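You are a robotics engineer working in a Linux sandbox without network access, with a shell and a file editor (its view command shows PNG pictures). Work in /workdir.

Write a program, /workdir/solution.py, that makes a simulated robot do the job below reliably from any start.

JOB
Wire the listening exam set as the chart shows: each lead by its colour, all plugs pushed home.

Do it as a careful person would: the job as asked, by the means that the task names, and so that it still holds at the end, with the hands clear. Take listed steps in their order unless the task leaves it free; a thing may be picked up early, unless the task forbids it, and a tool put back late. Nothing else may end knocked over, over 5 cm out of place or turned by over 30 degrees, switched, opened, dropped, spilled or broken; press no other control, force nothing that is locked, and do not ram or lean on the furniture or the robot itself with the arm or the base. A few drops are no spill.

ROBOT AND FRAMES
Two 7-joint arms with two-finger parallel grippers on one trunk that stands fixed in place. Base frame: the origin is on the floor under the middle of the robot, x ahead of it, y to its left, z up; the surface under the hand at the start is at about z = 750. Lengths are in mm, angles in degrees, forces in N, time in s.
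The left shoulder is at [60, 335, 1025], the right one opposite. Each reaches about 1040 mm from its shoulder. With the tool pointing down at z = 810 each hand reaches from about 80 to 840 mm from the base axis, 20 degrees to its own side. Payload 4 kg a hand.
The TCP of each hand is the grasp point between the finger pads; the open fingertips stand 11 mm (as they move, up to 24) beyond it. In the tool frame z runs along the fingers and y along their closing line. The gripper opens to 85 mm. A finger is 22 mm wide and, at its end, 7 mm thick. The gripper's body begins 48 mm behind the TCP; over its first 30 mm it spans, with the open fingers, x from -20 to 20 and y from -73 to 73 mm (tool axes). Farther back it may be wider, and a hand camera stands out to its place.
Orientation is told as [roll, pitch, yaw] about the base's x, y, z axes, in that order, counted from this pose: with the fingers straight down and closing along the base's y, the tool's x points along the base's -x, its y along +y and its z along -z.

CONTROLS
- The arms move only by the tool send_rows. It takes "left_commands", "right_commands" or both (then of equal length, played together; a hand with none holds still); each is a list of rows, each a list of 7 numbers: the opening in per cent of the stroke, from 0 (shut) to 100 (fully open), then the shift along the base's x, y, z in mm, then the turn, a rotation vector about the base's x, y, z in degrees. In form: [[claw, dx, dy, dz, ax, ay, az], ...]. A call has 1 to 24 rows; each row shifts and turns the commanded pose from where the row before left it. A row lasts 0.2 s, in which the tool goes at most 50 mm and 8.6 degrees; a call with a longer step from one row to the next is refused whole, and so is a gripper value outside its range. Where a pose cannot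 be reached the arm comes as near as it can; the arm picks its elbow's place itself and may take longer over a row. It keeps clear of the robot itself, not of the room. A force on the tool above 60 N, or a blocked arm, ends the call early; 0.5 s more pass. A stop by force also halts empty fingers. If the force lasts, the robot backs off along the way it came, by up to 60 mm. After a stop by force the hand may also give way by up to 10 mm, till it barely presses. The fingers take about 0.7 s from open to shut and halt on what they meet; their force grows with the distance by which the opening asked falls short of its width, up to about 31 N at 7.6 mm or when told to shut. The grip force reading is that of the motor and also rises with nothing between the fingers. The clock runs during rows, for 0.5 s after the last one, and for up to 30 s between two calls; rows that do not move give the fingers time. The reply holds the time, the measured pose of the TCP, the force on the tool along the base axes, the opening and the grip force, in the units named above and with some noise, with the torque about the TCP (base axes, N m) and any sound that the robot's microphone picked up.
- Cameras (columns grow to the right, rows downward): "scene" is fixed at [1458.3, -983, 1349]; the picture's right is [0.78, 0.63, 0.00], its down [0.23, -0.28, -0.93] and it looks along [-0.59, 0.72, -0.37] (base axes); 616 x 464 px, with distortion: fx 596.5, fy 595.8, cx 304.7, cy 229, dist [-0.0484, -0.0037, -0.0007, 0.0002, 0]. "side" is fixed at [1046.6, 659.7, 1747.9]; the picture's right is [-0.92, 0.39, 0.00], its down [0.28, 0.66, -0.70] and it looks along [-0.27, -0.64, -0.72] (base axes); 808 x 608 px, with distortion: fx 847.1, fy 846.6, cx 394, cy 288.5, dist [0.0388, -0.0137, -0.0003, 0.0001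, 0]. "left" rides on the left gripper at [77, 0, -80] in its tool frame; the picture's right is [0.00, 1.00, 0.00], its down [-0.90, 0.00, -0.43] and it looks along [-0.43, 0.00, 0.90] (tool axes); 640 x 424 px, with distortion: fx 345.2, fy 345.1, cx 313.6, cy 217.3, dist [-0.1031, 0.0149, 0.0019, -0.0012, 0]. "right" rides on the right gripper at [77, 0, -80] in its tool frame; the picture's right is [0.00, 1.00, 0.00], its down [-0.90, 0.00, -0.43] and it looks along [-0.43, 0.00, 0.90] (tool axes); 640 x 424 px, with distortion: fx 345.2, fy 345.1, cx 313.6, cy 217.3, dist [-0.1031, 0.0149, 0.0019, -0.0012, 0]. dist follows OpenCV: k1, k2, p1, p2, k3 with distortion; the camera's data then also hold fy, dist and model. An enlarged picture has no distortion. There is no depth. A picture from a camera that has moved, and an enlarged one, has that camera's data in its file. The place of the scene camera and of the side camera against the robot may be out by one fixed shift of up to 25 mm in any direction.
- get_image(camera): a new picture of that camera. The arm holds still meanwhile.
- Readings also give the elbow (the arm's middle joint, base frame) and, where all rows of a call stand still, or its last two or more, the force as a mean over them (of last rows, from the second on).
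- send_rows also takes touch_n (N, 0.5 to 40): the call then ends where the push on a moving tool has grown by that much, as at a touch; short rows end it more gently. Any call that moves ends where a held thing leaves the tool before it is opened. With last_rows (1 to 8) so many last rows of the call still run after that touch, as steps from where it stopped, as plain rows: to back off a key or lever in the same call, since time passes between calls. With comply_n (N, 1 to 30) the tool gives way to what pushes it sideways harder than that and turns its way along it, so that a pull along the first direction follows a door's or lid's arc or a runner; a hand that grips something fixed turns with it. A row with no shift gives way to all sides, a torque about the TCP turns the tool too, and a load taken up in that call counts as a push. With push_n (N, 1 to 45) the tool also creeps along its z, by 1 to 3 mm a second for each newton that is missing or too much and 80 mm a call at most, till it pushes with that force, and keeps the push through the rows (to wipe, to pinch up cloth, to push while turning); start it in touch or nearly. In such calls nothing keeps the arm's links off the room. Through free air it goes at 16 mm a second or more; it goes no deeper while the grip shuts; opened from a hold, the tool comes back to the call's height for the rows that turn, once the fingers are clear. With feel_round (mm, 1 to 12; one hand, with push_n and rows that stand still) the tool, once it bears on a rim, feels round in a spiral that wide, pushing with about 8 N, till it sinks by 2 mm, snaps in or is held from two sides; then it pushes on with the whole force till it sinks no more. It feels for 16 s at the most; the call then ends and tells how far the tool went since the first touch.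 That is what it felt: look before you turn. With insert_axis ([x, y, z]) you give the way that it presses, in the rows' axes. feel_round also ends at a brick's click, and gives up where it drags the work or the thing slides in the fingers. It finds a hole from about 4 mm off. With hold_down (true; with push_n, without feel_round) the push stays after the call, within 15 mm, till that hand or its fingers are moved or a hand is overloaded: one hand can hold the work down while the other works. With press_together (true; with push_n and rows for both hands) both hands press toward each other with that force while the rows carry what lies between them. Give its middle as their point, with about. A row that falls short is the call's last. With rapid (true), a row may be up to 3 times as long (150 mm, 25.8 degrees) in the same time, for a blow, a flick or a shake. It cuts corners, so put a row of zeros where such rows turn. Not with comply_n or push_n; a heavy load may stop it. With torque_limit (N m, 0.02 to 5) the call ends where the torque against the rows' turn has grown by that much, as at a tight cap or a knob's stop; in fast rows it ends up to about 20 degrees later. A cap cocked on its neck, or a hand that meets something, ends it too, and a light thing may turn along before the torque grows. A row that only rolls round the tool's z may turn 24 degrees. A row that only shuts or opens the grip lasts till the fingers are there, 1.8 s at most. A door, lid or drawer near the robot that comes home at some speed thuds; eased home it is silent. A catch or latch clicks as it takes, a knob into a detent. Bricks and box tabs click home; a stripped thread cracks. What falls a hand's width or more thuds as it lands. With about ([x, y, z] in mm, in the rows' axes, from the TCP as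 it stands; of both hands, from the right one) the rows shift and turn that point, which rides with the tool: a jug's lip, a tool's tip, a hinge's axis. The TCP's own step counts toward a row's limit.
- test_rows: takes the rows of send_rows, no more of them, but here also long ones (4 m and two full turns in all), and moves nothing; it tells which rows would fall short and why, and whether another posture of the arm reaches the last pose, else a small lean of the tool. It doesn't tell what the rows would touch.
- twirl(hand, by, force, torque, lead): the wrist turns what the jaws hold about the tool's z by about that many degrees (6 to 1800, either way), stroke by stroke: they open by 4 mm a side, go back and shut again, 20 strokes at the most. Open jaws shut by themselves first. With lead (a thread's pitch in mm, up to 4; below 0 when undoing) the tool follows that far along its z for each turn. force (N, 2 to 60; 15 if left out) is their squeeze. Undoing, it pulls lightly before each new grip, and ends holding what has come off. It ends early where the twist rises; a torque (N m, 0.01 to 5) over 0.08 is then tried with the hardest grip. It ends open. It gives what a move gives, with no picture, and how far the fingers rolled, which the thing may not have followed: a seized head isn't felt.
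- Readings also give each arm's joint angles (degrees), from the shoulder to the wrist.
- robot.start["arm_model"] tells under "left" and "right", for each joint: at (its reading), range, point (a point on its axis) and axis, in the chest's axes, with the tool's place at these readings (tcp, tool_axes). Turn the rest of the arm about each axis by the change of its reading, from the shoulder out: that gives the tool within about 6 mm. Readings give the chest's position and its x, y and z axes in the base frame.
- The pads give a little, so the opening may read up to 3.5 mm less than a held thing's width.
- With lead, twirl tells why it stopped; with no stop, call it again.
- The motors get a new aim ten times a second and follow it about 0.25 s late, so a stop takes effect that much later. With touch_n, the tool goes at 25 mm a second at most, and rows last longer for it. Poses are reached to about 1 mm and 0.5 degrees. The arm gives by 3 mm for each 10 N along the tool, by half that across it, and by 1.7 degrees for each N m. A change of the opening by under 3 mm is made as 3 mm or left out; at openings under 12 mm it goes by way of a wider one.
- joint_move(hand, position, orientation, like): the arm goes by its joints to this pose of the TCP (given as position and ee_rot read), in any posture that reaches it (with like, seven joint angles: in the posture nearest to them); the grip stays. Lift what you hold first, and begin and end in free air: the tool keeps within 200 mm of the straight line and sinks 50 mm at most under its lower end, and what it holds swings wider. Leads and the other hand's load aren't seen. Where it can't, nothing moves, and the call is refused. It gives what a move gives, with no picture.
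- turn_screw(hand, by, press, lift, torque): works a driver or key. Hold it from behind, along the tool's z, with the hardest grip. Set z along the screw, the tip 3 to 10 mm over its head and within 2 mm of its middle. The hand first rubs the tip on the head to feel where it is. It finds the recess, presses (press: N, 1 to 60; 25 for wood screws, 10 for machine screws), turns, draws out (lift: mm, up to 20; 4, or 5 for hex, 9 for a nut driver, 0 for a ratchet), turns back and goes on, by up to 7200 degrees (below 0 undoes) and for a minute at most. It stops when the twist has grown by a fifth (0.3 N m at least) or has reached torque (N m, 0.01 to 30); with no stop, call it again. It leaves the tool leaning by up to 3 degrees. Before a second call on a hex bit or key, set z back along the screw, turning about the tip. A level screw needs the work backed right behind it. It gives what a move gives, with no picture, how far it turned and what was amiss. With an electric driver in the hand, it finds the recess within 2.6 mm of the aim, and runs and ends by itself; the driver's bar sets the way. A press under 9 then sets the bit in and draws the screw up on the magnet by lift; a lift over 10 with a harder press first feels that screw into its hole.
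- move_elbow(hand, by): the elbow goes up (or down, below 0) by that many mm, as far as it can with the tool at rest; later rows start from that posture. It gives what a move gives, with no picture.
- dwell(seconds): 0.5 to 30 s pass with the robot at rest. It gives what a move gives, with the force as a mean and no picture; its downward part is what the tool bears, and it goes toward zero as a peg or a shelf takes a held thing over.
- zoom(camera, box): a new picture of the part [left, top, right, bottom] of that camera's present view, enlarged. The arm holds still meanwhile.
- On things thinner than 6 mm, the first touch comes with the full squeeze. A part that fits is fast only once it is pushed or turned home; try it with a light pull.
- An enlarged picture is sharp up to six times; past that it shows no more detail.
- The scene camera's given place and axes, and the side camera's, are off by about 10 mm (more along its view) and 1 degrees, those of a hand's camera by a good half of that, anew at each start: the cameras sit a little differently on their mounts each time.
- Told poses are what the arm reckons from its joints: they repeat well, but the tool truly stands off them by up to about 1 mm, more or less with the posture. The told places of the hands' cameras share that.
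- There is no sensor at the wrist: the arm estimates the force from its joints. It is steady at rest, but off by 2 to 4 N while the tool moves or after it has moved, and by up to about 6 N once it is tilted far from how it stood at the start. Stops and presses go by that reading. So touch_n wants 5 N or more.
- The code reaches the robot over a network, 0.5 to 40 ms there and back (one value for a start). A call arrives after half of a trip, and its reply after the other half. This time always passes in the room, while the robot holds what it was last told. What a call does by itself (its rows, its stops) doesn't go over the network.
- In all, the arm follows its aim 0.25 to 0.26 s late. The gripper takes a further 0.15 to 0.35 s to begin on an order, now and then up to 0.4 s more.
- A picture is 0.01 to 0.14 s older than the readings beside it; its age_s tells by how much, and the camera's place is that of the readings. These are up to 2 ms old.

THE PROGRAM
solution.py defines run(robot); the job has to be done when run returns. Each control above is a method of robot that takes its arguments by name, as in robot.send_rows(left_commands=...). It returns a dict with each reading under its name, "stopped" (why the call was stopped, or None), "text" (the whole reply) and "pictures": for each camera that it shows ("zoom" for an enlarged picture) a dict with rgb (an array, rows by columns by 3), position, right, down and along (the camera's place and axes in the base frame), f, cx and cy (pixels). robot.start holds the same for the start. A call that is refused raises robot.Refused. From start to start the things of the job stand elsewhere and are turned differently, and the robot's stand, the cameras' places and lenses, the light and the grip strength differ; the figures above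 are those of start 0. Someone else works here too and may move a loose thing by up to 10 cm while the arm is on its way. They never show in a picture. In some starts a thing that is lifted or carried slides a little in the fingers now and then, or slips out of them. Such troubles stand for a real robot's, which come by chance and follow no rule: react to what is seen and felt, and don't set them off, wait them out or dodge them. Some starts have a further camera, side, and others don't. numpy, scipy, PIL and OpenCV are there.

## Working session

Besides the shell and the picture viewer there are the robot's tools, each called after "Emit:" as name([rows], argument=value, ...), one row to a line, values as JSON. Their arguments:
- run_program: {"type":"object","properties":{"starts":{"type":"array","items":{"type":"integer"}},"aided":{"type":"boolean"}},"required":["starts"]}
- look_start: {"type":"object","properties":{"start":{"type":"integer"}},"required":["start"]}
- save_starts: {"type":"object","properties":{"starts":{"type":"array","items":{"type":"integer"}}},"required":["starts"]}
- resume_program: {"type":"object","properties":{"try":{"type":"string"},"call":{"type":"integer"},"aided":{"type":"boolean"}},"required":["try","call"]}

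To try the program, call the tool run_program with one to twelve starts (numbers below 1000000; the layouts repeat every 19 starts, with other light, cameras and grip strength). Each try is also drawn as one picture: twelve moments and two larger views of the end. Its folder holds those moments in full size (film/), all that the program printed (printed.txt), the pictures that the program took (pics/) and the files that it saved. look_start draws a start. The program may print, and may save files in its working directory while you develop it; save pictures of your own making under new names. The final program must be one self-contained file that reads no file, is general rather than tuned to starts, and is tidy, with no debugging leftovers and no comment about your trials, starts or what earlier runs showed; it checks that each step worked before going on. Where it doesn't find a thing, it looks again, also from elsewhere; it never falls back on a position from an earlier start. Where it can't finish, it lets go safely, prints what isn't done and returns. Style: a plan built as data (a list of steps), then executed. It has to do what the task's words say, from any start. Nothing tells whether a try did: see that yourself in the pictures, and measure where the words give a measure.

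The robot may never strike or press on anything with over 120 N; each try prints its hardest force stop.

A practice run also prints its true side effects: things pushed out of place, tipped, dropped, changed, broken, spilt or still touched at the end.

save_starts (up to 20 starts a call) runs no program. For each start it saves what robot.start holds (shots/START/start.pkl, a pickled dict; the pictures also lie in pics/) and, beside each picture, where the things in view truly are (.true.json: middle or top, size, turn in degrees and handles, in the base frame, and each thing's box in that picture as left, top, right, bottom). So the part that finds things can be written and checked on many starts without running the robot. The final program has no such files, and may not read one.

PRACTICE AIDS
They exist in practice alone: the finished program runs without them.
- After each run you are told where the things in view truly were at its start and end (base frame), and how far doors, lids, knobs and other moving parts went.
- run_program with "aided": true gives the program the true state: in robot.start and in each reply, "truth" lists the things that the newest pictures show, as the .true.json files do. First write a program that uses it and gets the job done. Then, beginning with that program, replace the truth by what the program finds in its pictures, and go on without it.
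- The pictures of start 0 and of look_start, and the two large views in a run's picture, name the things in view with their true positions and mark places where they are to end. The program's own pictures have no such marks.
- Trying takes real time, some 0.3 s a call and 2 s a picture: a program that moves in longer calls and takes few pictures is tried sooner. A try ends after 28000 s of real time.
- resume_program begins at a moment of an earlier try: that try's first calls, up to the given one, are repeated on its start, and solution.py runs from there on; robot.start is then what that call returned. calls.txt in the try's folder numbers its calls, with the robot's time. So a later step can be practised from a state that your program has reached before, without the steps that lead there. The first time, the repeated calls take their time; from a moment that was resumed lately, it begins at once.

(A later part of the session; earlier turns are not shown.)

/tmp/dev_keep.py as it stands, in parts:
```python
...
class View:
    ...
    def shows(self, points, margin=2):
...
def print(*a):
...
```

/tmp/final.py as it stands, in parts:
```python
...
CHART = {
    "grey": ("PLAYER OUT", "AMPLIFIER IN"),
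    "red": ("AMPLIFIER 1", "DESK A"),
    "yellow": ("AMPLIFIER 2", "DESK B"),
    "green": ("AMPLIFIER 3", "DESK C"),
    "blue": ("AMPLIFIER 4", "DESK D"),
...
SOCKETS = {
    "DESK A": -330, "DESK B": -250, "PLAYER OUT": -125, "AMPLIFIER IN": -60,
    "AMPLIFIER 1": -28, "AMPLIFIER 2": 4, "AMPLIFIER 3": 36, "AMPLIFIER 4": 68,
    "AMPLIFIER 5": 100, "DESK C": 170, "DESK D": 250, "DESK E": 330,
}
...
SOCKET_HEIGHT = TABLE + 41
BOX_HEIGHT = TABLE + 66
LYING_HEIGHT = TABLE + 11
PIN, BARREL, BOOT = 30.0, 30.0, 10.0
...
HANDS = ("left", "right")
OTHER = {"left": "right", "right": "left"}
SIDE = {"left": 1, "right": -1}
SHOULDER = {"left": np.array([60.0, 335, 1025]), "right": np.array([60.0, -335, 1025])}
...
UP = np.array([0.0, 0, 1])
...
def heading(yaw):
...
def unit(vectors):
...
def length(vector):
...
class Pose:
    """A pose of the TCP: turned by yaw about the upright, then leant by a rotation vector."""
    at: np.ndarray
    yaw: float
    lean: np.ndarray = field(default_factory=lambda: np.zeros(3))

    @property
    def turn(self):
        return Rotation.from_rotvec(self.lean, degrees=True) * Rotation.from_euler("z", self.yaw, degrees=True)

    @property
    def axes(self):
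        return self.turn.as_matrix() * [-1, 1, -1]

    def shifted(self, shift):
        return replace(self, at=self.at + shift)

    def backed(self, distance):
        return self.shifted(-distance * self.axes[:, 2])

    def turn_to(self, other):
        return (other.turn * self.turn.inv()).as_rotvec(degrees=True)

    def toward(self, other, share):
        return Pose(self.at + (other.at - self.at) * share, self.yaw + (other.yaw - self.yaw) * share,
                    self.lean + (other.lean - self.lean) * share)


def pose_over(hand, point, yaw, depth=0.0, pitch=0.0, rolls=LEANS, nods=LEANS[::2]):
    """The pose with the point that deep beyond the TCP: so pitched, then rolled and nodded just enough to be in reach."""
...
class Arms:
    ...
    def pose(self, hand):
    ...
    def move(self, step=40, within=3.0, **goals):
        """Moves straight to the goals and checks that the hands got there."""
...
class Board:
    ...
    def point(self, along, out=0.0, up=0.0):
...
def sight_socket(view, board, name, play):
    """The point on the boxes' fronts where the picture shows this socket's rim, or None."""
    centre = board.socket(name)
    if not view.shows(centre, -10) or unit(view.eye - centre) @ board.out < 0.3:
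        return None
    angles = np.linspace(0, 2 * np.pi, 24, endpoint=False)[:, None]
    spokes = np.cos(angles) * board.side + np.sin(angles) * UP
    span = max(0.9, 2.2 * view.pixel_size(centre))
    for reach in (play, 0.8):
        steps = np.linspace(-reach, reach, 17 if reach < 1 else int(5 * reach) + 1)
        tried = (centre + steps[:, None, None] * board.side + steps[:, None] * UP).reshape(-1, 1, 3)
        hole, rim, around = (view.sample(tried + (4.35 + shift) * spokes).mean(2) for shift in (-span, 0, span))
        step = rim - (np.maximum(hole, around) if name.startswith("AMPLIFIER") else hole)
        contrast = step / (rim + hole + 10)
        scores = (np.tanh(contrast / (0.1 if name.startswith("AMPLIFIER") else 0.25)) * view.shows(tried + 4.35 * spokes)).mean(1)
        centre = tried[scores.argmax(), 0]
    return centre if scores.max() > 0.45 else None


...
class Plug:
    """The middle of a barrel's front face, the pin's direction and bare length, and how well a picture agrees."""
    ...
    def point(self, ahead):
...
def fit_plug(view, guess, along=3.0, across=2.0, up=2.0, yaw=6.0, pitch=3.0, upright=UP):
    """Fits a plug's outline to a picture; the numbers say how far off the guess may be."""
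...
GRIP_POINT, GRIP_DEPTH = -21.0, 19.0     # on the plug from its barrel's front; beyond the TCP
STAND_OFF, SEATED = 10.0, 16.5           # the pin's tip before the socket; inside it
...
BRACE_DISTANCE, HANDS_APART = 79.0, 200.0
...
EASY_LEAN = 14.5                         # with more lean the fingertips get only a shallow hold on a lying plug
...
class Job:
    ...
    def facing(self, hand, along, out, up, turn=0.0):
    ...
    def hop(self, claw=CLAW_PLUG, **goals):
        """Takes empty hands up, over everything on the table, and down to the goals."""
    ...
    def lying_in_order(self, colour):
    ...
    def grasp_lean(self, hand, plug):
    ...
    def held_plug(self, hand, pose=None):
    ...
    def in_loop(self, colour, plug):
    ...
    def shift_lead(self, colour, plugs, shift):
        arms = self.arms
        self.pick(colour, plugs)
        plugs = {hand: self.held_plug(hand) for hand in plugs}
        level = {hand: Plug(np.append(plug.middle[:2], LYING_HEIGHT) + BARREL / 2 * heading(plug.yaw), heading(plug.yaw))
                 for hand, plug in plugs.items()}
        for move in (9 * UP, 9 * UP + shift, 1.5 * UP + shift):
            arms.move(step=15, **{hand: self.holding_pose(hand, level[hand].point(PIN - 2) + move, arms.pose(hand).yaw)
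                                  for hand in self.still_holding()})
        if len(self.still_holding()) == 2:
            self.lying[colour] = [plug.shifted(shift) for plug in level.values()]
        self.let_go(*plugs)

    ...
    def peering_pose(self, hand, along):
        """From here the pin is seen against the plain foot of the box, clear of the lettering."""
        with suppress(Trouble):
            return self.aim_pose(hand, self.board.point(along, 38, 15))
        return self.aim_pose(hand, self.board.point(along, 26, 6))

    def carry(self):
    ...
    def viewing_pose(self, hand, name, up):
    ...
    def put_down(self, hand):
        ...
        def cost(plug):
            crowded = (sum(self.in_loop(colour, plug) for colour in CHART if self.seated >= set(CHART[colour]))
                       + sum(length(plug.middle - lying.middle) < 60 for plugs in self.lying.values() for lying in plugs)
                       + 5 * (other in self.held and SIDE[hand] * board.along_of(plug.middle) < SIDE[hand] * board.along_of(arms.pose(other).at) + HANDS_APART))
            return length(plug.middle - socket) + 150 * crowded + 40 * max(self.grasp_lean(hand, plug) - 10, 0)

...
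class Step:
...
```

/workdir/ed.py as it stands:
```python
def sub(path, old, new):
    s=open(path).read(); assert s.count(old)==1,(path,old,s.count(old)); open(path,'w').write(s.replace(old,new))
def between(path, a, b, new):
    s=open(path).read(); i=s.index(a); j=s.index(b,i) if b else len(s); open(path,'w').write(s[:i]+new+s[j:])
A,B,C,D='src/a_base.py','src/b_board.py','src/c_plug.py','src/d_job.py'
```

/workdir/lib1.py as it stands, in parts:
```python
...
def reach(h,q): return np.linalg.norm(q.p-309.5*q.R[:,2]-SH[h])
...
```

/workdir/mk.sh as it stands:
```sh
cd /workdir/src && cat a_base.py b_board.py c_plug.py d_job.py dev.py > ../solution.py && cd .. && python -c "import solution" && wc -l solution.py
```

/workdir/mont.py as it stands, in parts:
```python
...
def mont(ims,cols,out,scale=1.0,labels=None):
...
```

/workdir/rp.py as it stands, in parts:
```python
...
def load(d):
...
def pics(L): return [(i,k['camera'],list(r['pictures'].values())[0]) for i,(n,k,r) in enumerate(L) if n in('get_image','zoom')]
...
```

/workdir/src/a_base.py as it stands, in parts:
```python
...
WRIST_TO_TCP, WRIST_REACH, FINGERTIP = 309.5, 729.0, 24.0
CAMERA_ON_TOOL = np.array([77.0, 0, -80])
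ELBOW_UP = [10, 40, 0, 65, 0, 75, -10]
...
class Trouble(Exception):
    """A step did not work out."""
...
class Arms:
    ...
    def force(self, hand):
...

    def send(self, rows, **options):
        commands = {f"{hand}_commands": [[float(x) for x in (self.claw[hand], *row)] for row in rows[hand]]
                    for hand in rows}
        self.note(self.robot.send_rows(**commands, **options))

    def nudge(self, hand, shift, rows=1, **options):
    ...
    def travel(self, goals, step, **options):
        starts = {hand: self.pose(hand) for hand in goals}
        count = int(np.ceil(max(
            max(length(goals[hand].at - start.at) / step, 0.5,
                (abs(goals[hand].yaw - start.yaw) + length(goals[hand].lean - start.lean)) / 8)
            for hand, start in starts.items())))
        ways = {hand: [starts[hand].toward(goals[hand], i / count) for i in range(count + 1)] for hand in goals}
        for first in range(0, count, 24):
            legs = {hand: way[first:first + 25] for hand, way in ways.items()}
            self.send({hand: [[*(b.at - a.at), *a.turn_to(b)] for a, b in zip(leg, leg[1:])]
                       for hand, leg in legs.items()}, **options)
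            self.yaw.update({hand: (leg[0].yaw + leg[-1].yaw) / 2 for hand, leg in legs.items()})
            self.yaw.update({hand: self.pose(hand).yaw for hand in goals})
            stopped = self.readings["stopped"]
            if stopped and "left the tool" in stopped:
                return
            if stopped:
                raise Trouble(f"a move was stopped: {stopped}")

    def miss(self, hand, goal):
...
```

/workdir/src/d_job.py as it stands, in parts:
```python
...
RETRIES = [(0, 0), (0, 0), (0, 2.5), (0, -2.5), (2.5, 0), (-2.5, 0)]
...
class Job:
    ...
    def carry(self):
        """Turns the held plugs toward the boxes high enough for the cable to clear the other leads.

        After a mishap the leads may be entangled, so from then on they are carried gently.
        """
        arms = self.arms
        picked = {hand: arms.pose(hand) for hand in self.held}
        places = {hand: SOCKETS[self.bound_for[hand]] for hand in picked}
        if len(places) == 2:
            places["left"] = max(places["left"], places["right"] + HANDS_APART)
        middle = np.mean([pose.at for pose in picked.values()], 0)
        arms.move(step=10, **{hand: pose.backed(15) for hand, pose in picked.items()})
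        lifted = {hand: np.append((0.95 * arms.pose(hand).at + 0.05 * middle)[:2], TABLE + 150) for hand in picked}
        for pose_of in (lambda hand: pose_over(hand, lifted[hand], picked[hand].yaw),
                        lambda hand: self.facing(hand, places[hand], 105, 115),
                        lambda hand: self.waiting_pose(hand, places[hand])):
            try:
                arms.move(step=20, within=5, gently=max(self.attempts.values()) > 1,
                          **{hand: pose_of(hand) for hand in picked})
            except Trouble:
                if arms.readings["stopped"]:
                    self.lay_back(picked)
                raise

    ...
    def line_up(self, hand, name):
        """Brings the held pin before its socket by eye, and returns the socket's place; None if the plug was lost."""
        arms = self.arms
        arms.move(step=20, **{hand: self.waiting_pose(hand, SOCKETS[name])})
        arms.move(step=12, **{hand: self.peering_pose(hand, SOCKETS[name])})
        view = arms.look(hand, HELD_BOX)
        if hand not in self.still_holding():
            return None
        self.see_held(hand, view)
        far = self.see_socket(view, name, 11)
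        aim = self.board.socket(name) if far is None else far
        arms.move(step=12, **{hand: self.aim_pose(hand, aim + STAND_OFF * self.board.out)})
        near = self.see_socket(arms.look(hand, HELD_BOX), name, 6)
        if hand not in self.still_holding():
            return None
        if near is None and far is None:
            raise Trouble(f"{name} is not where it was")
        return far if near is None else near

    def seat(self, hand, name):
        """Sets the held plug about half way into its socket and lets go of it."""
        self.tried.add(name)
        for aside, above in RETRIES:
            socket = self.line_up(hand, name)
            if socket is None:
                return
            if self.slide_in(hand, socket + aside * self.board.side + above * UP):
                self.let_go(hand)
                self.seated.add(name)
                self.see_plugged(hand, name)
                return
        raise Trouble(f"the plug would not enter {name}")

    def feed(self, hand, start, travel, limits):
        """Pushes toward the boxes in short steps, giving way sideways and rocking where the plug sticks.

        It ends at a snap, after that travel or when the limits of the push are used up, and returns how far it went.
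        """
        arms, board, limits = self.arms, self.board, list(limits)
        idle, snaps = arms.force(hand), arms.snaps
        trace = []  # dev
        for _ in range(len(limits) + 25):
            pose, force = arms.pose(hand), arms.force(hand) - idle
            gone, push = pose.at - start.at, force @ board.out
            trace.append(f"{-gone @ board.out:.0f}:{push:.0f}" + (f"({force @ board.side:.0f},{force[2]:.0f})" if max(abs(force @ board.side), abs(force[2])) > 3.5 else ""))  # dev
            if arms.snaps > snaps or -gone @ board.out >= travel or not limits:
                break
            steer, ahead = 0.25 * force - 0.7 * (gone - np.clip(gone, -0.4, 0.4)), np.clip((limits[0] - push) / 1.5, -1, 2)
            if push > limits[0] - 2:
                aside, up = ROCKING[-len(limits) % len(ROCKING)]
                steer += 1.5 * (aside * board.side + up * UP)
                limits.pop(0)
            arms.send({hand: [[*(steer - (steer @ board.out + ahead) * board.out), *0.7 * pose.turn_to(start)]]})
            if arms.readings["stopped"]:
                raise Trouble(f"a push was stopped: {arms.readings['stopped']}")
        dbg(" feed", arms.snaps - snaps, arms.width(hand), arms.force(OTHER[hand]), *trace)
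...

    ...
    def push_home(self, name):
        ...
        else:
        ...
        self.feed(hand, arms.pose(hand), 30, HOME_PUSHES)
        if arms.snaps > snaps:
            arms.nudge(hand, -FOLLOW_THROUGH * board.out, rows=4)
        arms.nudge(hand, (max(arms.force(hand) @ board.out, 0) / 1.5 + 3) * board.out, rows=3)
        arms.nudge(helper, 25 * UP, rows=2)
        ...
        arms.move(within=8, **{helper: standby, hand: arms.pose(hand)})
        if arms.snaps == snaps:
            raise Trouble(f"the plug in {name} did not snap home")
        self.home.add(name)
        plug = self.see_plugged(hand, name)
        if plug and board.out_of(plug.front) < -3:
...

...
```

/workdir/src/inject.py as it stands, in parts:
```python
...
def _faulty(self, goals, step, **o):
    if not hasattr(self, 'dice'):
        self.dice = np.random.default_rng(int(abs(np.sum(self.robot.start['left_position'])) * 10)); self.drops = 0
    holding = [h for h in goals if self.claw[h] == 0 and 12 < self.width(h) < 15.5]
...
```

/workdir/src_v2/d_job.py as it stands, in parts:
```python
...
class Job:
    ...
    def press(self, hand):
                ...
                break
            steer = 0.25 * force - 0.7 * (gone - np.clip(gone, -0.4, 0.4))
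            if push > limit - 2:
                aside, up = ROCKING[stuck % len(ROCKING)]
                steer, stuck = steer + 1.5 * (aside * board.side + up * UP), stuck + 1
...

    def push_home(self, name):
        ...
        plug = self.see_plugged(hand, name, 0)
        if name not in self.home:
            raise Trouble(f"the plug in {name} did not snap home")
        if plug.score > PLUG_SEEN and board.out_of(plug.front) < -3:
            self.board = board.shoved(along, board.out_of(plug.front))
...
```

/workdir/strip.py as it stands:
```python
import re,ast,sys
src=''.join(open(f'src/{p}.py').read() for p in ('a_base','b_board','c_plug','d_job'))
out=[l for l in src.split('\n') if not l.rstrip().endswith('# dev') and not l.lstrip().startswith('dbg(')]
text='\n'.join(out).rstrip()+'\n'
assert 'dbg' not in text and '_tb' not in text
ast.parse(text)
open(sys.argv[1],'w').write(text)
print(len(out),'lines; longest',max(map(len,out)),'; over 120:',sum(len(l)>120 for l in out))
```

```bash
cd /workdir; sed -n '5,30p' runs/021_start2008/dbg.txt | cut -c1-200; python - <<'E'
from rp import *
L=load('021_start2008'); P=[(i,h,p) for i,h,p in pics(L) if 42<i<112]
ims=[cv2.resize(p['rgb'][...,::-1],(640,424)) for i,h,p in P]
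print([(i,h) for i,h,p in P])
sel=list(range(len(P)))[:8]
mont([ims[j] for j in sel],4,'view/a.jpg',0.6,[f'{P[j][0]} {P[j][1]}' for j in sel])
E
```

```text
[36] found {'grey': [(744, -325, 762, -90, 0.71), (744, 105, 765, 90, 0.67)], 'red': [(641, -301, 761, -90, 0.69), (643, 130, 764, 91, 0.62)], 'yellow': [(811, -334, 764, -90, 0.71), (811, 95, 765, 90
[36] == plug in the red lead 48.8
[40] track [577.4 -99.7 791. ] 0.0 9 set()
[45]  hover right [ 0.2  0.6 -0.1] 760.8 -0.1 0.7 0
[46]  hover left [-0.8 -0.1 -1.3] 762.3 0.9 0.7 0
[48]  down ('right', array([-0.2,  0.4, -0.4]), np.float64(-1.4)) ('left', array([-0.2, -0.4,  0.3]), np.float64(1.5))
[58]  held right [-21.4   0.   18.7] 0.2 narrow [-0.7 -0.2  0.1] 0.5 0.6 wide [-1.6 -0.3  1. ] 1.2 0.005
[58]  socket DESK A False False
[61]  socket DESK A False False
[61] plug in the red lead: DESK A is not where it was
[77] == plug in the red lead 107.4
[80]  plugged DESK A not seen
[84] track [577.3 -99.6 791. ] 0.0 9 set()
[92] found {'red': [(671, -64, 764, 171, 0.66), (693, -404, 757, -126, 0.63)]}
[97]  hover right [-0.6 -0.9 -0.8] 756.1 -4.8 0.7 7
[98]  hover left [ 0.6 -0.5  0.8] 764.6 0.2 0.7 4
[100]  down ('right', array([-0.4,  0.1, -0.4]), np.float64(-1.6)) ('left', array([-0.3, -0.1,  0.4]), np.float64(1.2))
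[110]  held right [-20.8   0.   18.6] -0.0 narrow [-0.5 -0.1 -0.1] 0.2 0.7 wide [-0.9 -0.2  0.3] 0.4 0.003
[110]  socket DESK A False False
[113]  socket DESK A False False
[113] plug in the red lead: DESK A is not where it was
[118] DROP right [ 695. -430.  851.] put_down
[129] DROP left [ 656. -120.  846.] put_down
[139] == plug in the red lead 186.3
[142]  plugged DESK A not seen
[146] track [577.6 -99.7 791. ] -0.0 9 set()
[(44, 'right'), (45, 'left'), (57, 'right'), (60, 'right'), (79, 'right'), (82, 'left'), (83, 'right'), (86, 'left'), (87, 'right'), (90, 'left'), (91, 'right'), (96, 'right'), (97, 'left'), (109, 'right')]
```

View /workdir/view/a.jpg

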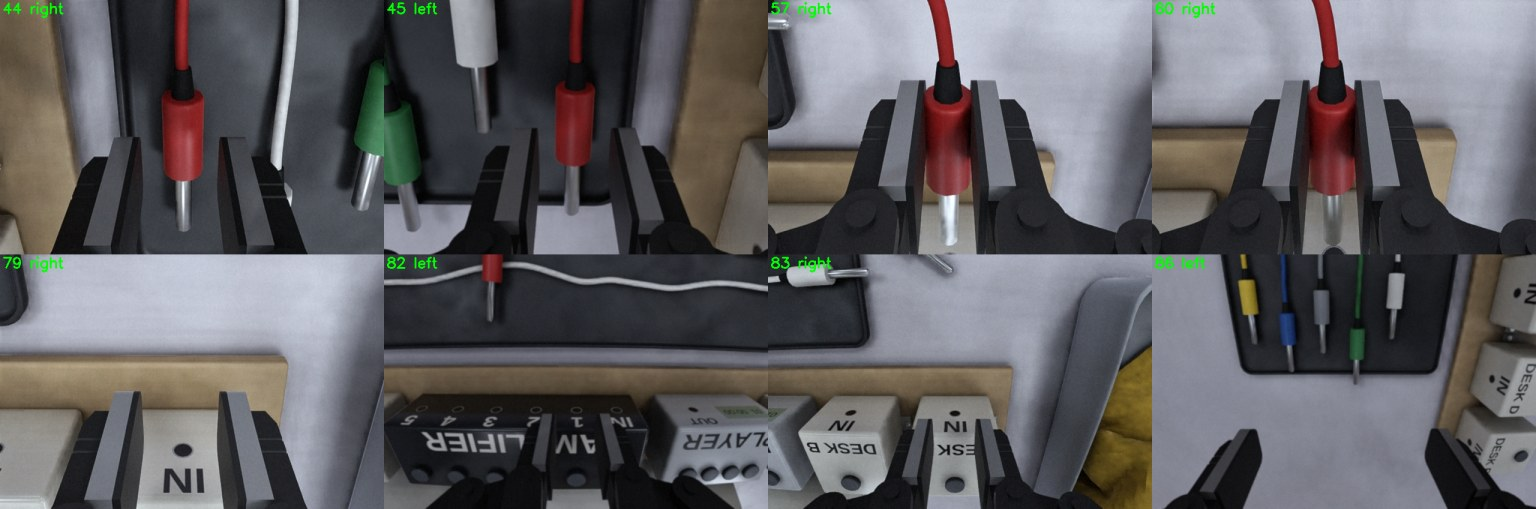

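```bash
cd /workdir; python - <<'E'
from ed import *
sub(D,'''        if near is None and far is None:
            raise Trouble(f"{name} is not where it was")
        return far if near is None else near
''','''        if near is None and far is None and view.shows(aim, 30) and name not in self.tried:
            self.tried.add(name)
            raise Trouble(f"{name} is not where it was")
        return aim if near is None else near
''')
sub(D,'''        self.tried.add(name)
        for aside, above in RETRIES:
            socket = self.line_up(hand, name)
            if socket is None:
                return
''','''        for aside, above in RETRIES:
            socket = self.line_up(hand, name)
            if socket is None:
                return
            self.tried.add(name)
''')
sub(A,'''    def send(self, rows, **options):''','''    def slipped(self):
        """Whether the last call ended because the fingers lost their touch; any other stop is trouble."""
        stopped = self.readings["stopped"]
        if stopped and "left the tool" not in stopped:
            raise Trouble(f"a move was stopped: {stopped}")
        return bool(stopped)

    def send(self, rows, **options):''')
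sub(A,'''            stopped = self.readings["stopped"]
            if stopped and "left the tool" in stopped:
                return
            if stopped:
                raise Trouble(f"a move was stopped: {stopped}")
''','''            if self.slipped():
                return
''')
sub(D,'''            if arms.readings["stopped"]:
                raise Trouble(f"a push was stopped: {arms.readings['stopped']}")
''','''            if arms.slipped():
                arms.nudge(hand, -max(push, 0) / STIFFNESS * board.out, rows=4)
''')
sub(D,'''            steer, ahead = 0.25 * force - 0.7 * (gone - np.clip(gone, -0.4, 0.4)), np.clip((limits[0] - push) / 1.5, -1, 2)
''','''            steer = 0.25 * force - 0.7 * (gone - np.clip(gone, -0.4, 0.4))
            ahead = np.clip((limits[0] - push) / STIFFNESS, -1, 2)
''')
sub(D,"(max(arms.force(hand) @ board.out, 0) / 1.5 + 3)","(max(arms.force(hand) @ board.out, 0) / STIFFNESS + 3)")
sub(A,"CAMERA_ON_TOOL =","STIFFNESS = 1.5                          # newtons for each mm that a blocked hand is sent sideways\nCAMERA_ON_TOOL =")
sub(D,'''        if arms.snaps > snaps:
            arms.nudge(hand, -FOLLOW''','''        if arms.snaps > snaps:
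            self.home.add(name)
            arms.nudge(hand, -FOLLOW''')
sub(D,'''        if arms.snaps == snaps:
            raise Trouble(f"the plug in {name} did not snap home")
        self.home.add(name)
''','''        if name not in self.home:
            raise Trouble(f"the plug in {name} did not snap home")
''')
E
sh mk.sh; python - <<'E'
import pickle,glob,numpy as np,collections
rows=[]
for f in sorted(glob.glob('runs/0[12]*/log.pkl')):
    try: S=pickle.load(open(f,'rb'))[0][2]
    except Exception: continue
    import cv2
    for h in('left','right'):
        p=S['pictures'][h]; rows.append((f.split('start')[1].split('/')[0],h,cv2.imdecode(p['rgb'],1).shape[:2],p['f'],p['cx'],p['cy']))
rows=sorted(set(rows),key=lambda r:(423-r[5])/r[3])
print(len(rows),collections.Counter(r[2] for r in rows))
for r in rows[:6]+rows[-2:]: print(r, round(np.degrees(np.arctan((r[2][0]-1-r[5])/r[3])),1))
E
```

```text
1336 solution.py
78 Counter({(424, 640): 78})
('1009', 'left', (424, 640), 345.2, 313.6, 217.3) 30.8
('2018', 'left', (424, 640), 345.2, 313.6, 217.3) 30.8
('2004', 'right', (424, 640), 345.2, 313.6, 217.3) 30.8
('1005', 'left', (424, 640), 345.2, 313.6, 217.3) 30.8
('2009', 'left', (424, 640), 345.2, 313.6, 217.3) 30.8
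('61', 'left', (424, 640), 345.2, 313.6, 217.3) 30.8
('1008', 'right', (424, 640), 345.2, 313.6, 217.3) 30.8
('1003', 'right', (424, 640), 345.2, 313.6, 217.3) 30.8
```

```bash
cd /workdir; python strip.py /tmp/final.py; awk 'length>120{print FNR": "$0}' /tmp/final.py
```

```text
1291 lines; longest 160 ; over 120: 14
112:     """The pose with the point that deep beyond the TCP: so pitched, then rolled and nodded just enough to be in reach."""
346:         scores = (np.tanh(contrast / (0.1 if name.startswith("AMPLIFIER") else 0.25)) * view.shows(tried + 4.35 * spokes)).mean(1)
698:             self.arms.move(**{hand: self.facing(hand, SIDE[hand] * along, out, up, SIDE[hand] * turn) for hand in HANDS})
817:             self.held[hand] = Plug((plug.front - pose.at) @ pose.axes * [1, 0, 1], unit(plug.axis @ pose.axes * [1, 0, 1]))
891:         if any(self.grasp_lean(hand, plug) > EASY_LEAN for hand, plug in zip(("right", "left"), self.lying_in_order(colour))):
903:         level = {hand: Plug(np.append(plug.middle[:2], LYING_HEIGHT) + BARREL / 2 * heading(plug.yaw), heading(plug.yaw))
930:             return max(self.grasp_lean(hand, plug) - 10, 0) * 3 + min(at_socket, 40) + 0.001 * length(plug.front - SHOULDER[hand])
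1099:         plugs = [fit_plug(view, Plug(board.point(SOCKETS[name], gap), unit(sag * UP - board.out), max(gap - 5, 0)), 4, 2, 1.5, 3, 3)
1124:                     return pose_over(hand, self.board.point(place, -16, BOX_HEIGHT - SOCKET_HEIGHT), self.board.yaw + 180,
1189:             self.hop(**{hand: self.viewing_pose(hand, name, 40), OTHER[hand]: self.aside(OTHER[hand], self.board.socket(name))})
1206:                        + sum(length(plug.middle - lying.middle) < 60 for plugs in self.lying.values() for lying in plugs)
1207:                        + 5 * (other in self.held and SIDE[hand] * board.along_of(plug.middle) < SIDE[hand] * board.along_of(arms.pose(other).at) + HANDS_APART))
1216:             over = pose_over(hand, place.point(GRIP_POINT) + (4 + 0.7 * abs(self.held[hand].rise)) * UP, board.yaw + 180, GRIP_DEPTH)
1253:         plan += [Step(f"move the {later} lead out of the way", job.make_room, (colour, later, order[:order.index(later)]))
```

```bash
cd /workdir; python - <<'E'
from ed import *
sub(A,'"""The pose with the point that deep beyond the TCP: so pitched, then rolled and nodded just enough to be in reach."""',
 '"""The pose with the point that deep beyond the TCP: so pitched, then rolled and nodded just enough to reach."""')
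sub(B,'''        step = rim - (np.maximum(hole, around) if name.startswith("AMPLIFIER") else hole)
        contrast = step / (rim + hole + 10)
        scores = (np.tanh(contrast / (0.1 if name.startswith("AMPLIFIER") else 0.25)) * view.shows(tried + 4.35 * spokes)).mean(1)
''','''        contrast = (rim - (np.maximum(hole, around) if ring else hole)) / (rim + hole + 10)
        scores = (np.tanh(contrast / (0.1 if ring else 0.25)) * view.shows(tried + 4.35 * spokes)).mean(1)
''')
sub(B,'''    centre = board.socket(name)
    if not view.shows(centre, -10)''','''    centre, ring = board.socket(name), name.startswith("AMPLIFIER")
    if not view.shows(centre, -10)''')
sub(D,'''            self.arms.move(**{hand: self.facing(hand, SIDE[hand] * along, out, up, SIDE[hand] * turn) for hand in HANDS})
''','''            self.arms.move(**{hand: self.facing(hand, SIDE[hand] * along, out, up, SIDE[hand] * turn)
                              for hand in HANDS})
''')
sub(D,'''            self.held[hand] = Plug((plug.front - pose.at) @ pose.axes * [1, 0, 1], unit(plug.axis @ pose.axes * [1, 0, 1]))
''','''            centred = pose.axes * [1, 0, 1]
            self.held[hand] = Plug((plug.front - pose.at) @ centred, unit(plug.axis @ centred))
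''')
sub(D,'''        if any(self.grasp_lean(hand, plug) > EASY_LEAN for hand, plug in zip(("right", "left"), self.lying_in_order(colour))):
''','''        plugs = zip(("right", "left"), self.lying_in_order(colour))
        if any(self.grasp_lean(hand, plug) > EASY_LEAN for hand, plug in plugs):
''')
sub(D,'''        plugs = {hand: self.held_plug(hand) for hand in plugs}
        level = {hand: Plug(np.append(plug.middle[:2], LYING_HEIGHT) + BARREL / 2 * heading(plug.yaw), heading(plug.yaw))
                 for hand, plug in plugs.items()}
''','''        level = {hand: self.held_plug(hand).laid_flat() for hand in plugs}
''')
sub(C,'''    @property
    def middle(self):''','''    def laid_flat(self):
        return Plug(np.append(self.middle[:2], LYING_HEIGHT) + BARREL / 2 * heading(self.yaw), heading(self.yaw))

    @property
    def middle(self):''')
sub(D,'''            return max(self.grasp_lean(hand, plug) - 10, 0) * 3 + min(at_socket, 40) + 0.001 * length(plug.front - SHOULDER[hand])
''','''            at_plug = max(self.grasp_lean(hand, plug) - 10, 0)
            return 3 * at_plug + min(at_socket, 40) + 0.001 * length(plug.front - SHOULDER[hand])
''')
sub(D,'''        plugs = [fit_plug(view, Plug(board.point(SOCKETS[name], gap), unit(sag * UP - board.out), max(gap - 5, 0)), 4, 2, 1.5, 3, 3)
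                 for gap, sag in ((0, 0), (PIN - SEATED, 0), (22, 0.12))]
''','''        guesses = [Plug(board.point(SOCKETS[name], gap), unit(sag * UP - board.out), max(gap - 5, 0))
                   for gap, sag in ((0, 0), (PIN - SEATED, 0), (22, 0.12))]
        plugs = [fit_plug(view, guess, 4, 2, 1.5, 3, 3) for guess in guesses]
''')
sub(D,'''                with suppress(Trouble):
                    return pose_over(hand, self.board.point(place, -16, BOX_HEIGHT - SOCKET_HEIGHT), self.board.yaw + 180,
                                     FINGERTIP, rolls=SIDE[hand] * np.arange(15, 33.0), nods=[0])
''','''                point = self.board.point(place, -16, BOX_HEIGHT - SOCKET_HEIGHT)
                with suppress(Trouble):
                    return pose_over(hand, point, self.board.yaw + 180, FINGERTIP,
                                     rolls=SIDE[hand] * np.arange(15, 33.0), nods=[0])
''')
sub(D,'''            self.hop(**{hand: self.viewing_pose(hand, name, 40), OTHER[hand]: self.aside(OTHER[hand], self.board.socket(name))})
''','''            self.hop(**{hand: self.viewing_pose(hand, name, 40),
                        OTHER[hand]: self.aside(OTHER[hand], self.board.socket(name))})
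''')
between(D,"            crowded = (sum(self.in_loop","            return length(plug.middle - socket)",'''            loops = sum(self.in_loop(colour, plug) for colour in CHART if self.seated >= set(CHART[colour]))
            neighbours = sum(length(plug.middle - near.middle) < 60 for plugs in self.lying.values() for near in plugs)
            apart = SIDE[hand] * (plug.middle - arms.pose(other).at) @ board.side
            crowded = loops + neighbours + 5 * (other in self.held and apart < HANDS_APART)
''')
sub(D,'''            over = pose_over(hand, place.point(GRIP_POINT) + (4 + 0.7 * abs(self.held[hand].rise)) * UP, board.yaw + 180, GRIP_DEPTH)
''','''            clearance = 4 + 0.7 * abs(self.held[hand].rise)
            over = pose_over(hand, place.point(GRIP_POINT) + clearance * UP, board.yaw + 180, GRIP_DEPTH)
''')
sub(D,'''        plan += [Step(f"move the {later} lead out of the way", job.make_room, (colour, later, order[:order.index(later)]))
                 for later in order[index + 1:]]
''','''        plan += [Step(f"move the {later} lead out of the way", job.make_room, (colour, later, order[:rank]))
                 for rank, later in enumerate(order) if rank > index]
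''')
E
python strip.py /tmp/final.py; sh mk.sh
python - <<'E'
import pickle,numpy as np
S=pickle.load(open('/workdir/runs/021_start2008/log.pkl','rb'))[0][2]
key=int(abs(np.sum(S['left_position']))*10); print(key)
s=open('/workdir/src/inject.py').read().replace("self.drops = 0",f"self.drops = 3 if int(abs(np.sum(self.robot.start['left_position'])) * 10) == {key} else 0")
open('/workdir/solution.py','a').write(s)
E
python -c "import solution"
```

```text
1300 lines; longest 120 ; over 120: 0
1345 solution.py
16417
```

Emit:
run_program(starts=[2008,2009,2019,2020], aided=true)

```text
start 2008: the program ran to its end; ended at 882 s after 893 calls; force stops 0; side effects: none; picture: runs/022_start2008/film.png
truly, at the start (base frame, mm): grey lead middle [744.0, -110.0, 757.0]; grey plug middle [744.0, -320.0, 761.0], turned -178.0 degrees; grey plug middle [744.0, 100.0, 761.0], turned -2.0 degrees; red lead middle [642.0, -85.0, 757.0]; red plug middle [642.0, -295.0, 761.0], turned -4.0 degrees; red plug middle [642.0, 125.0, 761.0], turned -108.0 degrees; yellow lead middle [812.0, -120.0, 757.0]; yellow plug middle [812.0, -330.0, 762.0], turned -95.0 degrees; yellow plug middle [812.0, 90.0, 761.0], turned -2.0 degrees; green lead middle [710.0, -75.0, 757.0]; green plug middle [710.0, -285.0, 761.0], turned -8.0 degrees; green plug middle [710.0, 135.0, 762.0], turned -104.0 degrees; blue lead middle [778.0, -90.0, 757.0]; blue plug middle [778.0, -300.0, 761.0], turned -178.0 degrees; blue plug middle [778.0, 120.0, 761.0], turned -2.0 degrees; white lead middle [676.0, -125.0, 757.0]
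truly, at the end (base frame, mm): grey lead middle [698.0, -189.0, 772.0]; grey plug middle [582.0, -225.0, 791.0], turned -114.0 degrees; grey plug middle [582.0, -160.0, 791.0], turned 88.0 degrees; red lead middle [656.0, -279.0, 777.0]; red plug middle [582.0, -430.0, 791.0], turned 111.0 degrees; red plug middle [582.0, -128.0, 791.0], turned 86.0 degrees; yellow lead middle [678.0, -221.0, 779.0]; yellow plug middle [582.0, -350.0, 791.0], turned 94.0 degrees; yellow plug middle [582.0, -96.0, 791.0], turned 89.0 degrees; green lead middle [695.0, 8.0, 772.0]; green plug middle [582.0, -64.0, 791.0], turned -91.0 degrees; green plug middle [582.0, 70.0, 791.0], turned -88.0 degrees; blue lead middle [691.0, 62.0, 775.0]; blue plug middle [582.0, -32.0, 791.0], turned -100.0 degrees; blue plug middle [582.0, 150.0, 791.0], turned 87.0 degrees; white lead middle [682.0, 117.0, 773.0]
[894] All twelve plugs are home.

start 2009: the program ran to its end; ended at 1201 s after 1099 calls; force stops 0; side effects: none; picture: runs/022_start2009/film.png
truly, at the start (base frame, mm): grey lead middle [744.0, -110.0, 757.0]; grey plug middle [744.0, -320.0, 761.0], turned -178.0 degrees; grey plug middle [744.0, 100.0, 761.0], turned -2.0 degrees; red lead middle [642.0, -85.0, 757.0]; red plug middle [642.0, -295.0, 761.0], turned -4.0 degrees; red plug middle [642.0, 125.0, 761.0], turned -108.0 degrees; yellow lead middle [812.0, -120.0, 757.0]; yellow plug middle [812.0, -330.0, 762.0], turned -95.0 degrees; yellow plug middle [812.0, 90.0, 761.0], turned -2.0 degrees; green lead middle [710.0, -75.0, 757.0]; green plug middle [710.0, -285.0, 761.0], turned -8.0 degrees; green plug middle [710.0, 135.0, 762.0], turned -104.0 degrees; blue lead middle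 [778.0, -90.0, 757.0]; blue plug middle [778.0, -300.0, 761.0], turned -178.0 degrees; blue plug middle [778.0, 120.0, 761.0], turned -2.0 degrees; white lead middle [676.0, -125.0, 757.0]
truly, at the end (base frame, mm): grey lead middle [706.0, -182.0, 772.0]; grey plug middle [591.0, -223.0, 791.0], turned -91.0 degrees; grey plug middle [590.0, -158.0, 791.0], turned 75.0 degrees; red lead middle [634.0, -275.0, 773.0]; red plug middle [595.0, -428.0, 791.0], turned -91.0 degrees; red plug middle [589.0, -126.0, 791.0], turned 91.0 degrees; yellow lead middle [687.0, -217.0, 779.0]; yellow plug middle [594.0, -348.0, 791.0], turned 98.0 degrees; yellow plug middle [588.0, -94.0, 791.0], turned 89.0 degrees; green lead middle [699.0, 12.0, 772.0]; green plug middle [588.0, -62.0, 791.0], turned -95.0 degrees; green plug middle [585.0, 72.0, 791.0], turned 87.0 degrees; blue lead middle [694.0, 66.0, 775.0]; blue plug middle [587.0, -30.0, 791.0], turned -93.0 degrees; blue plug middle [583.0, 152.0, 791.0], turned -85.0 degrees; white lead middle [684.0, 121.0, 773.0]
[88] DROP left [ 637. -126.  809.] slide_in
[267] plug in the white lead: a move was stopped: stopped in row 6 (right hand): the force on the tool changed by as much as was asked; the commanded pose now lies on the row's line, as far along as the tool got
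[293] plug in the white lead: a move was stopped: stopped in row 6 (right hand): the force on the tool changed by as much as was asked; the commanded pose now lies on the row's line, as far along as the tool got
[370] DROP right [658.   5. 845.] line_up
[377] a plug has slipped out of the fingers
[379] plug in the white lead: a plug is still loose
[510] DROP right [ 743. -291.  789.] shift_lead
[516] move the grey lead out of the way: a hand fell short of its goal
[516] a plug has slipped out of the fingers
[1100] All twelve plugs are home.

start 2019: the program ran to its end; ended at 1200 s after 1089 calls; force stops 0; side effects: none; picture: runs/022_start2019/film.png
truly, at the start (base frame, mm): grey lead middle [794.0, -10.0, 757.0]; grey plug middle [794.0, -220.0, 761.0], turned -178.0 degrees; grey plug middle [794.0, 200.0, 761.0], turned -2.0 degrees; red lead middle [692.0, 15.0, 757.0]; red plug middle [692.0, -195.0, 761.0], turned -4.0 degrees; red plug middle [692.0, 225.0, 761.0], turned -108.0 degrees; yellow lead middle [862.0, -20.0, 757.0]; yellow plug middle [862.0, -230.0, 762.0], turned -95.0 degrees; yellow plug middle [862.0, 190.0, 761.0], turned -2.0 degrees; green lead middle [760.0, 25.0, 757.0]; green plug middle [760.0, -185.0, 761.0], turned -8.0 degrees; green plug middle [760.0, 235.0, 762.0], turned -104.0 degrees; blue lead middle [828.0, 10.0, 757.0]; blue plug middle [828.0, -200.0, 761.0], turned -178.0 degrees; blue plug middle [828.0, 220.0, 761.0], turned -2.0 degrees; white lead middle [726.0, -25.0, 757.0]
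truly, at the end (base frame, mm): grey lead middle [753.0, -85.0, 772.0]; grey plug middle [637.0, -124.0, 791.0], turned 99.0 degrees; grey plug middle [637.0, -59.0, 791.0], turned 88.0 degrees; red lead middle [704.0, -180.0, 776.0]; red plug middle [640.0, -329.0, 791.0], turned 91.0 degrees; red plug middle [636.0, -27.0, 791.0], turned 91.0 degrees; yellow lead middle [734.0, -118.0, 780.0]; yellow plug middle [639.0, -248.0, 791.0], turned 92.0 degrees; yellow plug middle [636.0, 5.0, 791.0], turned 90.0 degrees; green lead middle [748.0, 111.0, 772.0]; green plug middle [635.0, 37.0, 791.0], turned 91.0 degrees; green plug middle [633.0, 171.0, 791.0], turned 64.0 degrees; blue lead middle [743.0, 165.0, 775.0]; blue plug middle [635.0, 69.0, 791.0], turned 92.0 degrees; blue plug middle [633.0, 251.0, 791.0], turned 88.0 degrees; white lead middle [734.0, 219.0, 773.0]
[54] DROP left [710. -26. 854.] carry
[59] a plug has slipped out of the fingers
[63] DROP right [ 706. -330.  844.] line_up
[70] a plug has slipped out of the fingers
[255] plug in the white lead: a move was stopped: stopped in row 6 (right hand): the force on the tool changed by as much as was asked; the commanded pose now lies on the row's line, as far along as the tool got
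[281] plug in the white lead: a move was stopped: stopped in row 6 (right hand): the force on the tool changed by as much as was asked; the commanded pose now lies on the row's line, as far along as the tool got
[481] DROP right [711.  35. 820.] line_up
[488] a plug has slipped out of the fingers
[1090] All twelve plugs are home.

start 2020: the program ran to its end; ended at 1097 s after 1068 calls; force stops 0; side effects: none; picture: runs/022_start2020/film.png
truly, at the start (base frame, mm): grey lead middle [744.0, -60.0, 757.0]; grey plug middle [744.0, -270.0, 761.0], turned -178.0 degrees; grey plug middle [744.0, 150.0, 761.0], turned -2.0 degrees; red lead middle [642.0, -35.0, 757.0]; red plug middle [642.0, -245.0, 761.0], turned -4.0 degrees; red plug middle [642.0, 175.0, 761.0], turned -108.0 degrees; yellow lead middle [812.0, -70.0, 757.0]; yellow plug middle [812.0, -280.0, 762.0], turned -95.0 degrees; yellow plug middle [812.0, 140.0, 761.0], turned -2.0 degrees; green lead middle [710.0, -25.0, 757.0]; green plug middle [710.0, -235.0, 761.0], turned -8.0 degrees; green plug middle [710.0, 185.0, 762.0], turned -104.0 degrees; blue lead middle [778.0, -40.0, 757.0]; blue plug middle [778.0, -250.0, 761.0], turned -178.0 degrees; blue plug middle [778.0, 170.0, 761.0], turned -2.0 degrees; white lead middle [676.0, -75.0, 757.0]
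truly, at the end (base frame, mm): grey lead middle [697.0, -133.0, 773.0]; grey plug middle [581.0, -175.0, 791.0], turned 90.0 degrees; grey plug middle [581.0, -110.0, 791.0], turned -71.0 degrees; red lead middle [655.0, -229.0, 777.0]; red plug middle [581.0, -380.0, 791.0], turned -132.0 degrees; red plug middle [581.0, -78.0, 791.0], turned -72.0 degrees; yellow lead middle [677.0, -170.0, 779.0]; yellow plug middle [581.0, -300.0, 791.0], turned 92.0 degrees; yellow plug middle [581.0, -46.0, 791.0], turned 88.0 degrees; green lead middle [695.0, 58.0, 775.0]; green plug middle [581.0, -14.0, 791.0], turned -91.0 degrees; green plug middle [582.0, 120.0, 791.0], turned -90.0 degrees; blue lead middle [692.0, 111.0, 782.0]; blue plug middle [581.0, 18.0, 791.0], turned 106.0 degrees; blue plug middle [582.0, 200.0, 791.0], turned 71.0 degrees; white lead middle [682.0, 167.0, 773.0]
[359] DROP left [710.  28. 792.] carry
[367] a plug has slipped out of the fingers
[541] DROP right [ 642. -175.  813.] line_up
[548] a plug has slipped out of the fingers
[860] DROP right [ 635. -299.  809.] slide_in
[1069] All twelve plugs are home.
```

```bash
cd /workdir; rm -rf src_v5; cp -r src src_v5; python strip.py solution.py; python - <<'E'
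import ast,re,collections
s=open('/workdir/solution.py').read(); t=ast.parse(s)
words=collections.Counter(re.findall(r'[A-Za-z_]\w*',s))
names=set()
for n in ast.walk(t):
    if isinstance(n,(ast.FunctionDef,ast.ClassDef)): names.add(n.name)
    if isinstance(n,ast.alias): names.add(n.asname or n.name)
    if isinstance(n,ast.Name) and isinstance(n.ctx,ast.Store): names.add(n.id)
print('used once:',[n for n in names if words[n]<2])
for f in ast.walk(t):
    if isinstance(f,ast.FunctionDef):
        st={n.id for n in ast.walk(f) if isinstance(n,ast.Name) and isinstance(n.ctx,ast.Store)}|{a.arg for a in f.args.args}
        ld={n.id for n in ast.walk(f) if isinstance(n,ast.Name) and isinstance(n.ctx,ast.Load)}
        u=st-ld-{'_','self'}
        if u: print(f.name,u)
E
grep -nE "open\(|truth|pickle|print\(|dev|TODO" solution.py; grep -n "#" solution.py | cut -c1-150; python -c "import solution"
```

```text
1300 lines; longest 120 ; over 120: 0
used once: ['run']
858:            print("a plug has slipped out of the fingers")
1276:            print(f"{title}: {trouble}")
1299:    print("Not done: " + "; ".join(missing) if missing else "All twelve plugs are home.")
16:# The chart: the colour of each lead and the two sockets that it joins.
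27:# The make of the set. Places along its board count from the board's middle.
40:LOOP_LENGTH = 310.0                      # of a plugged cable, seen from above
43:# The robot.
49:STIFFNESS = 1.5                          # newtons for each mm that a blocked hand is sent sideways
80:# ---------------------------------------------------------------------------------- the arms
231:# ----------------------------------------------------------------------- pictures and the board
420:# ------------------------------------------------------------------------------------ the plugs
422:# Log ratios of red and of blue to green on the coloured barrels.
602:# -------------------------------------------------------------------------------------- the job
604:GRIP_POINT, GRIP_DEPTH = -21.0, 19.0     # on the plug from its barrel's front; beyond the TCP
605:STAND_OFF, SEATED = 10.0, 16.5           # the pin's tip before the socket; inside it
606:GUIDED = 11.5                            # a pin that is less deep in sags, and would jam under a push
607:FOLLOW_THROUGH = 3.5                     # the snap comes a little before the bottom of the socket
611:LEVEL = 2.0                              # a plug that slopes less counts as level
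612:EASY_LEAN = 14.5                         # with more lean the fingertips get only a shallow hold on a lying plug
614:# Views for the calibration: place along the board, out from it and above it, and turn of the hand.
617:# Views in search of plugs: place along the board and out from it, and turn of the hand.
620:# Where the fingers are tried, aside of a lying plug, and how far short of their depth they may stop.
622:# Where the pin is tried, aside of and above the aim, after it has met the box.
624:# The ways, aside and up, in which a plug that sticks is rocked.
626:# The pushes that are tried, one for each rock, to seat a plug and to get it home.
646:    # Getting about
676:    # Finding things
759:    # Taking plugs
862:    # Making room
915:    # Plugging in
1094:    # Pushing home
1204:    # Coming clear
```

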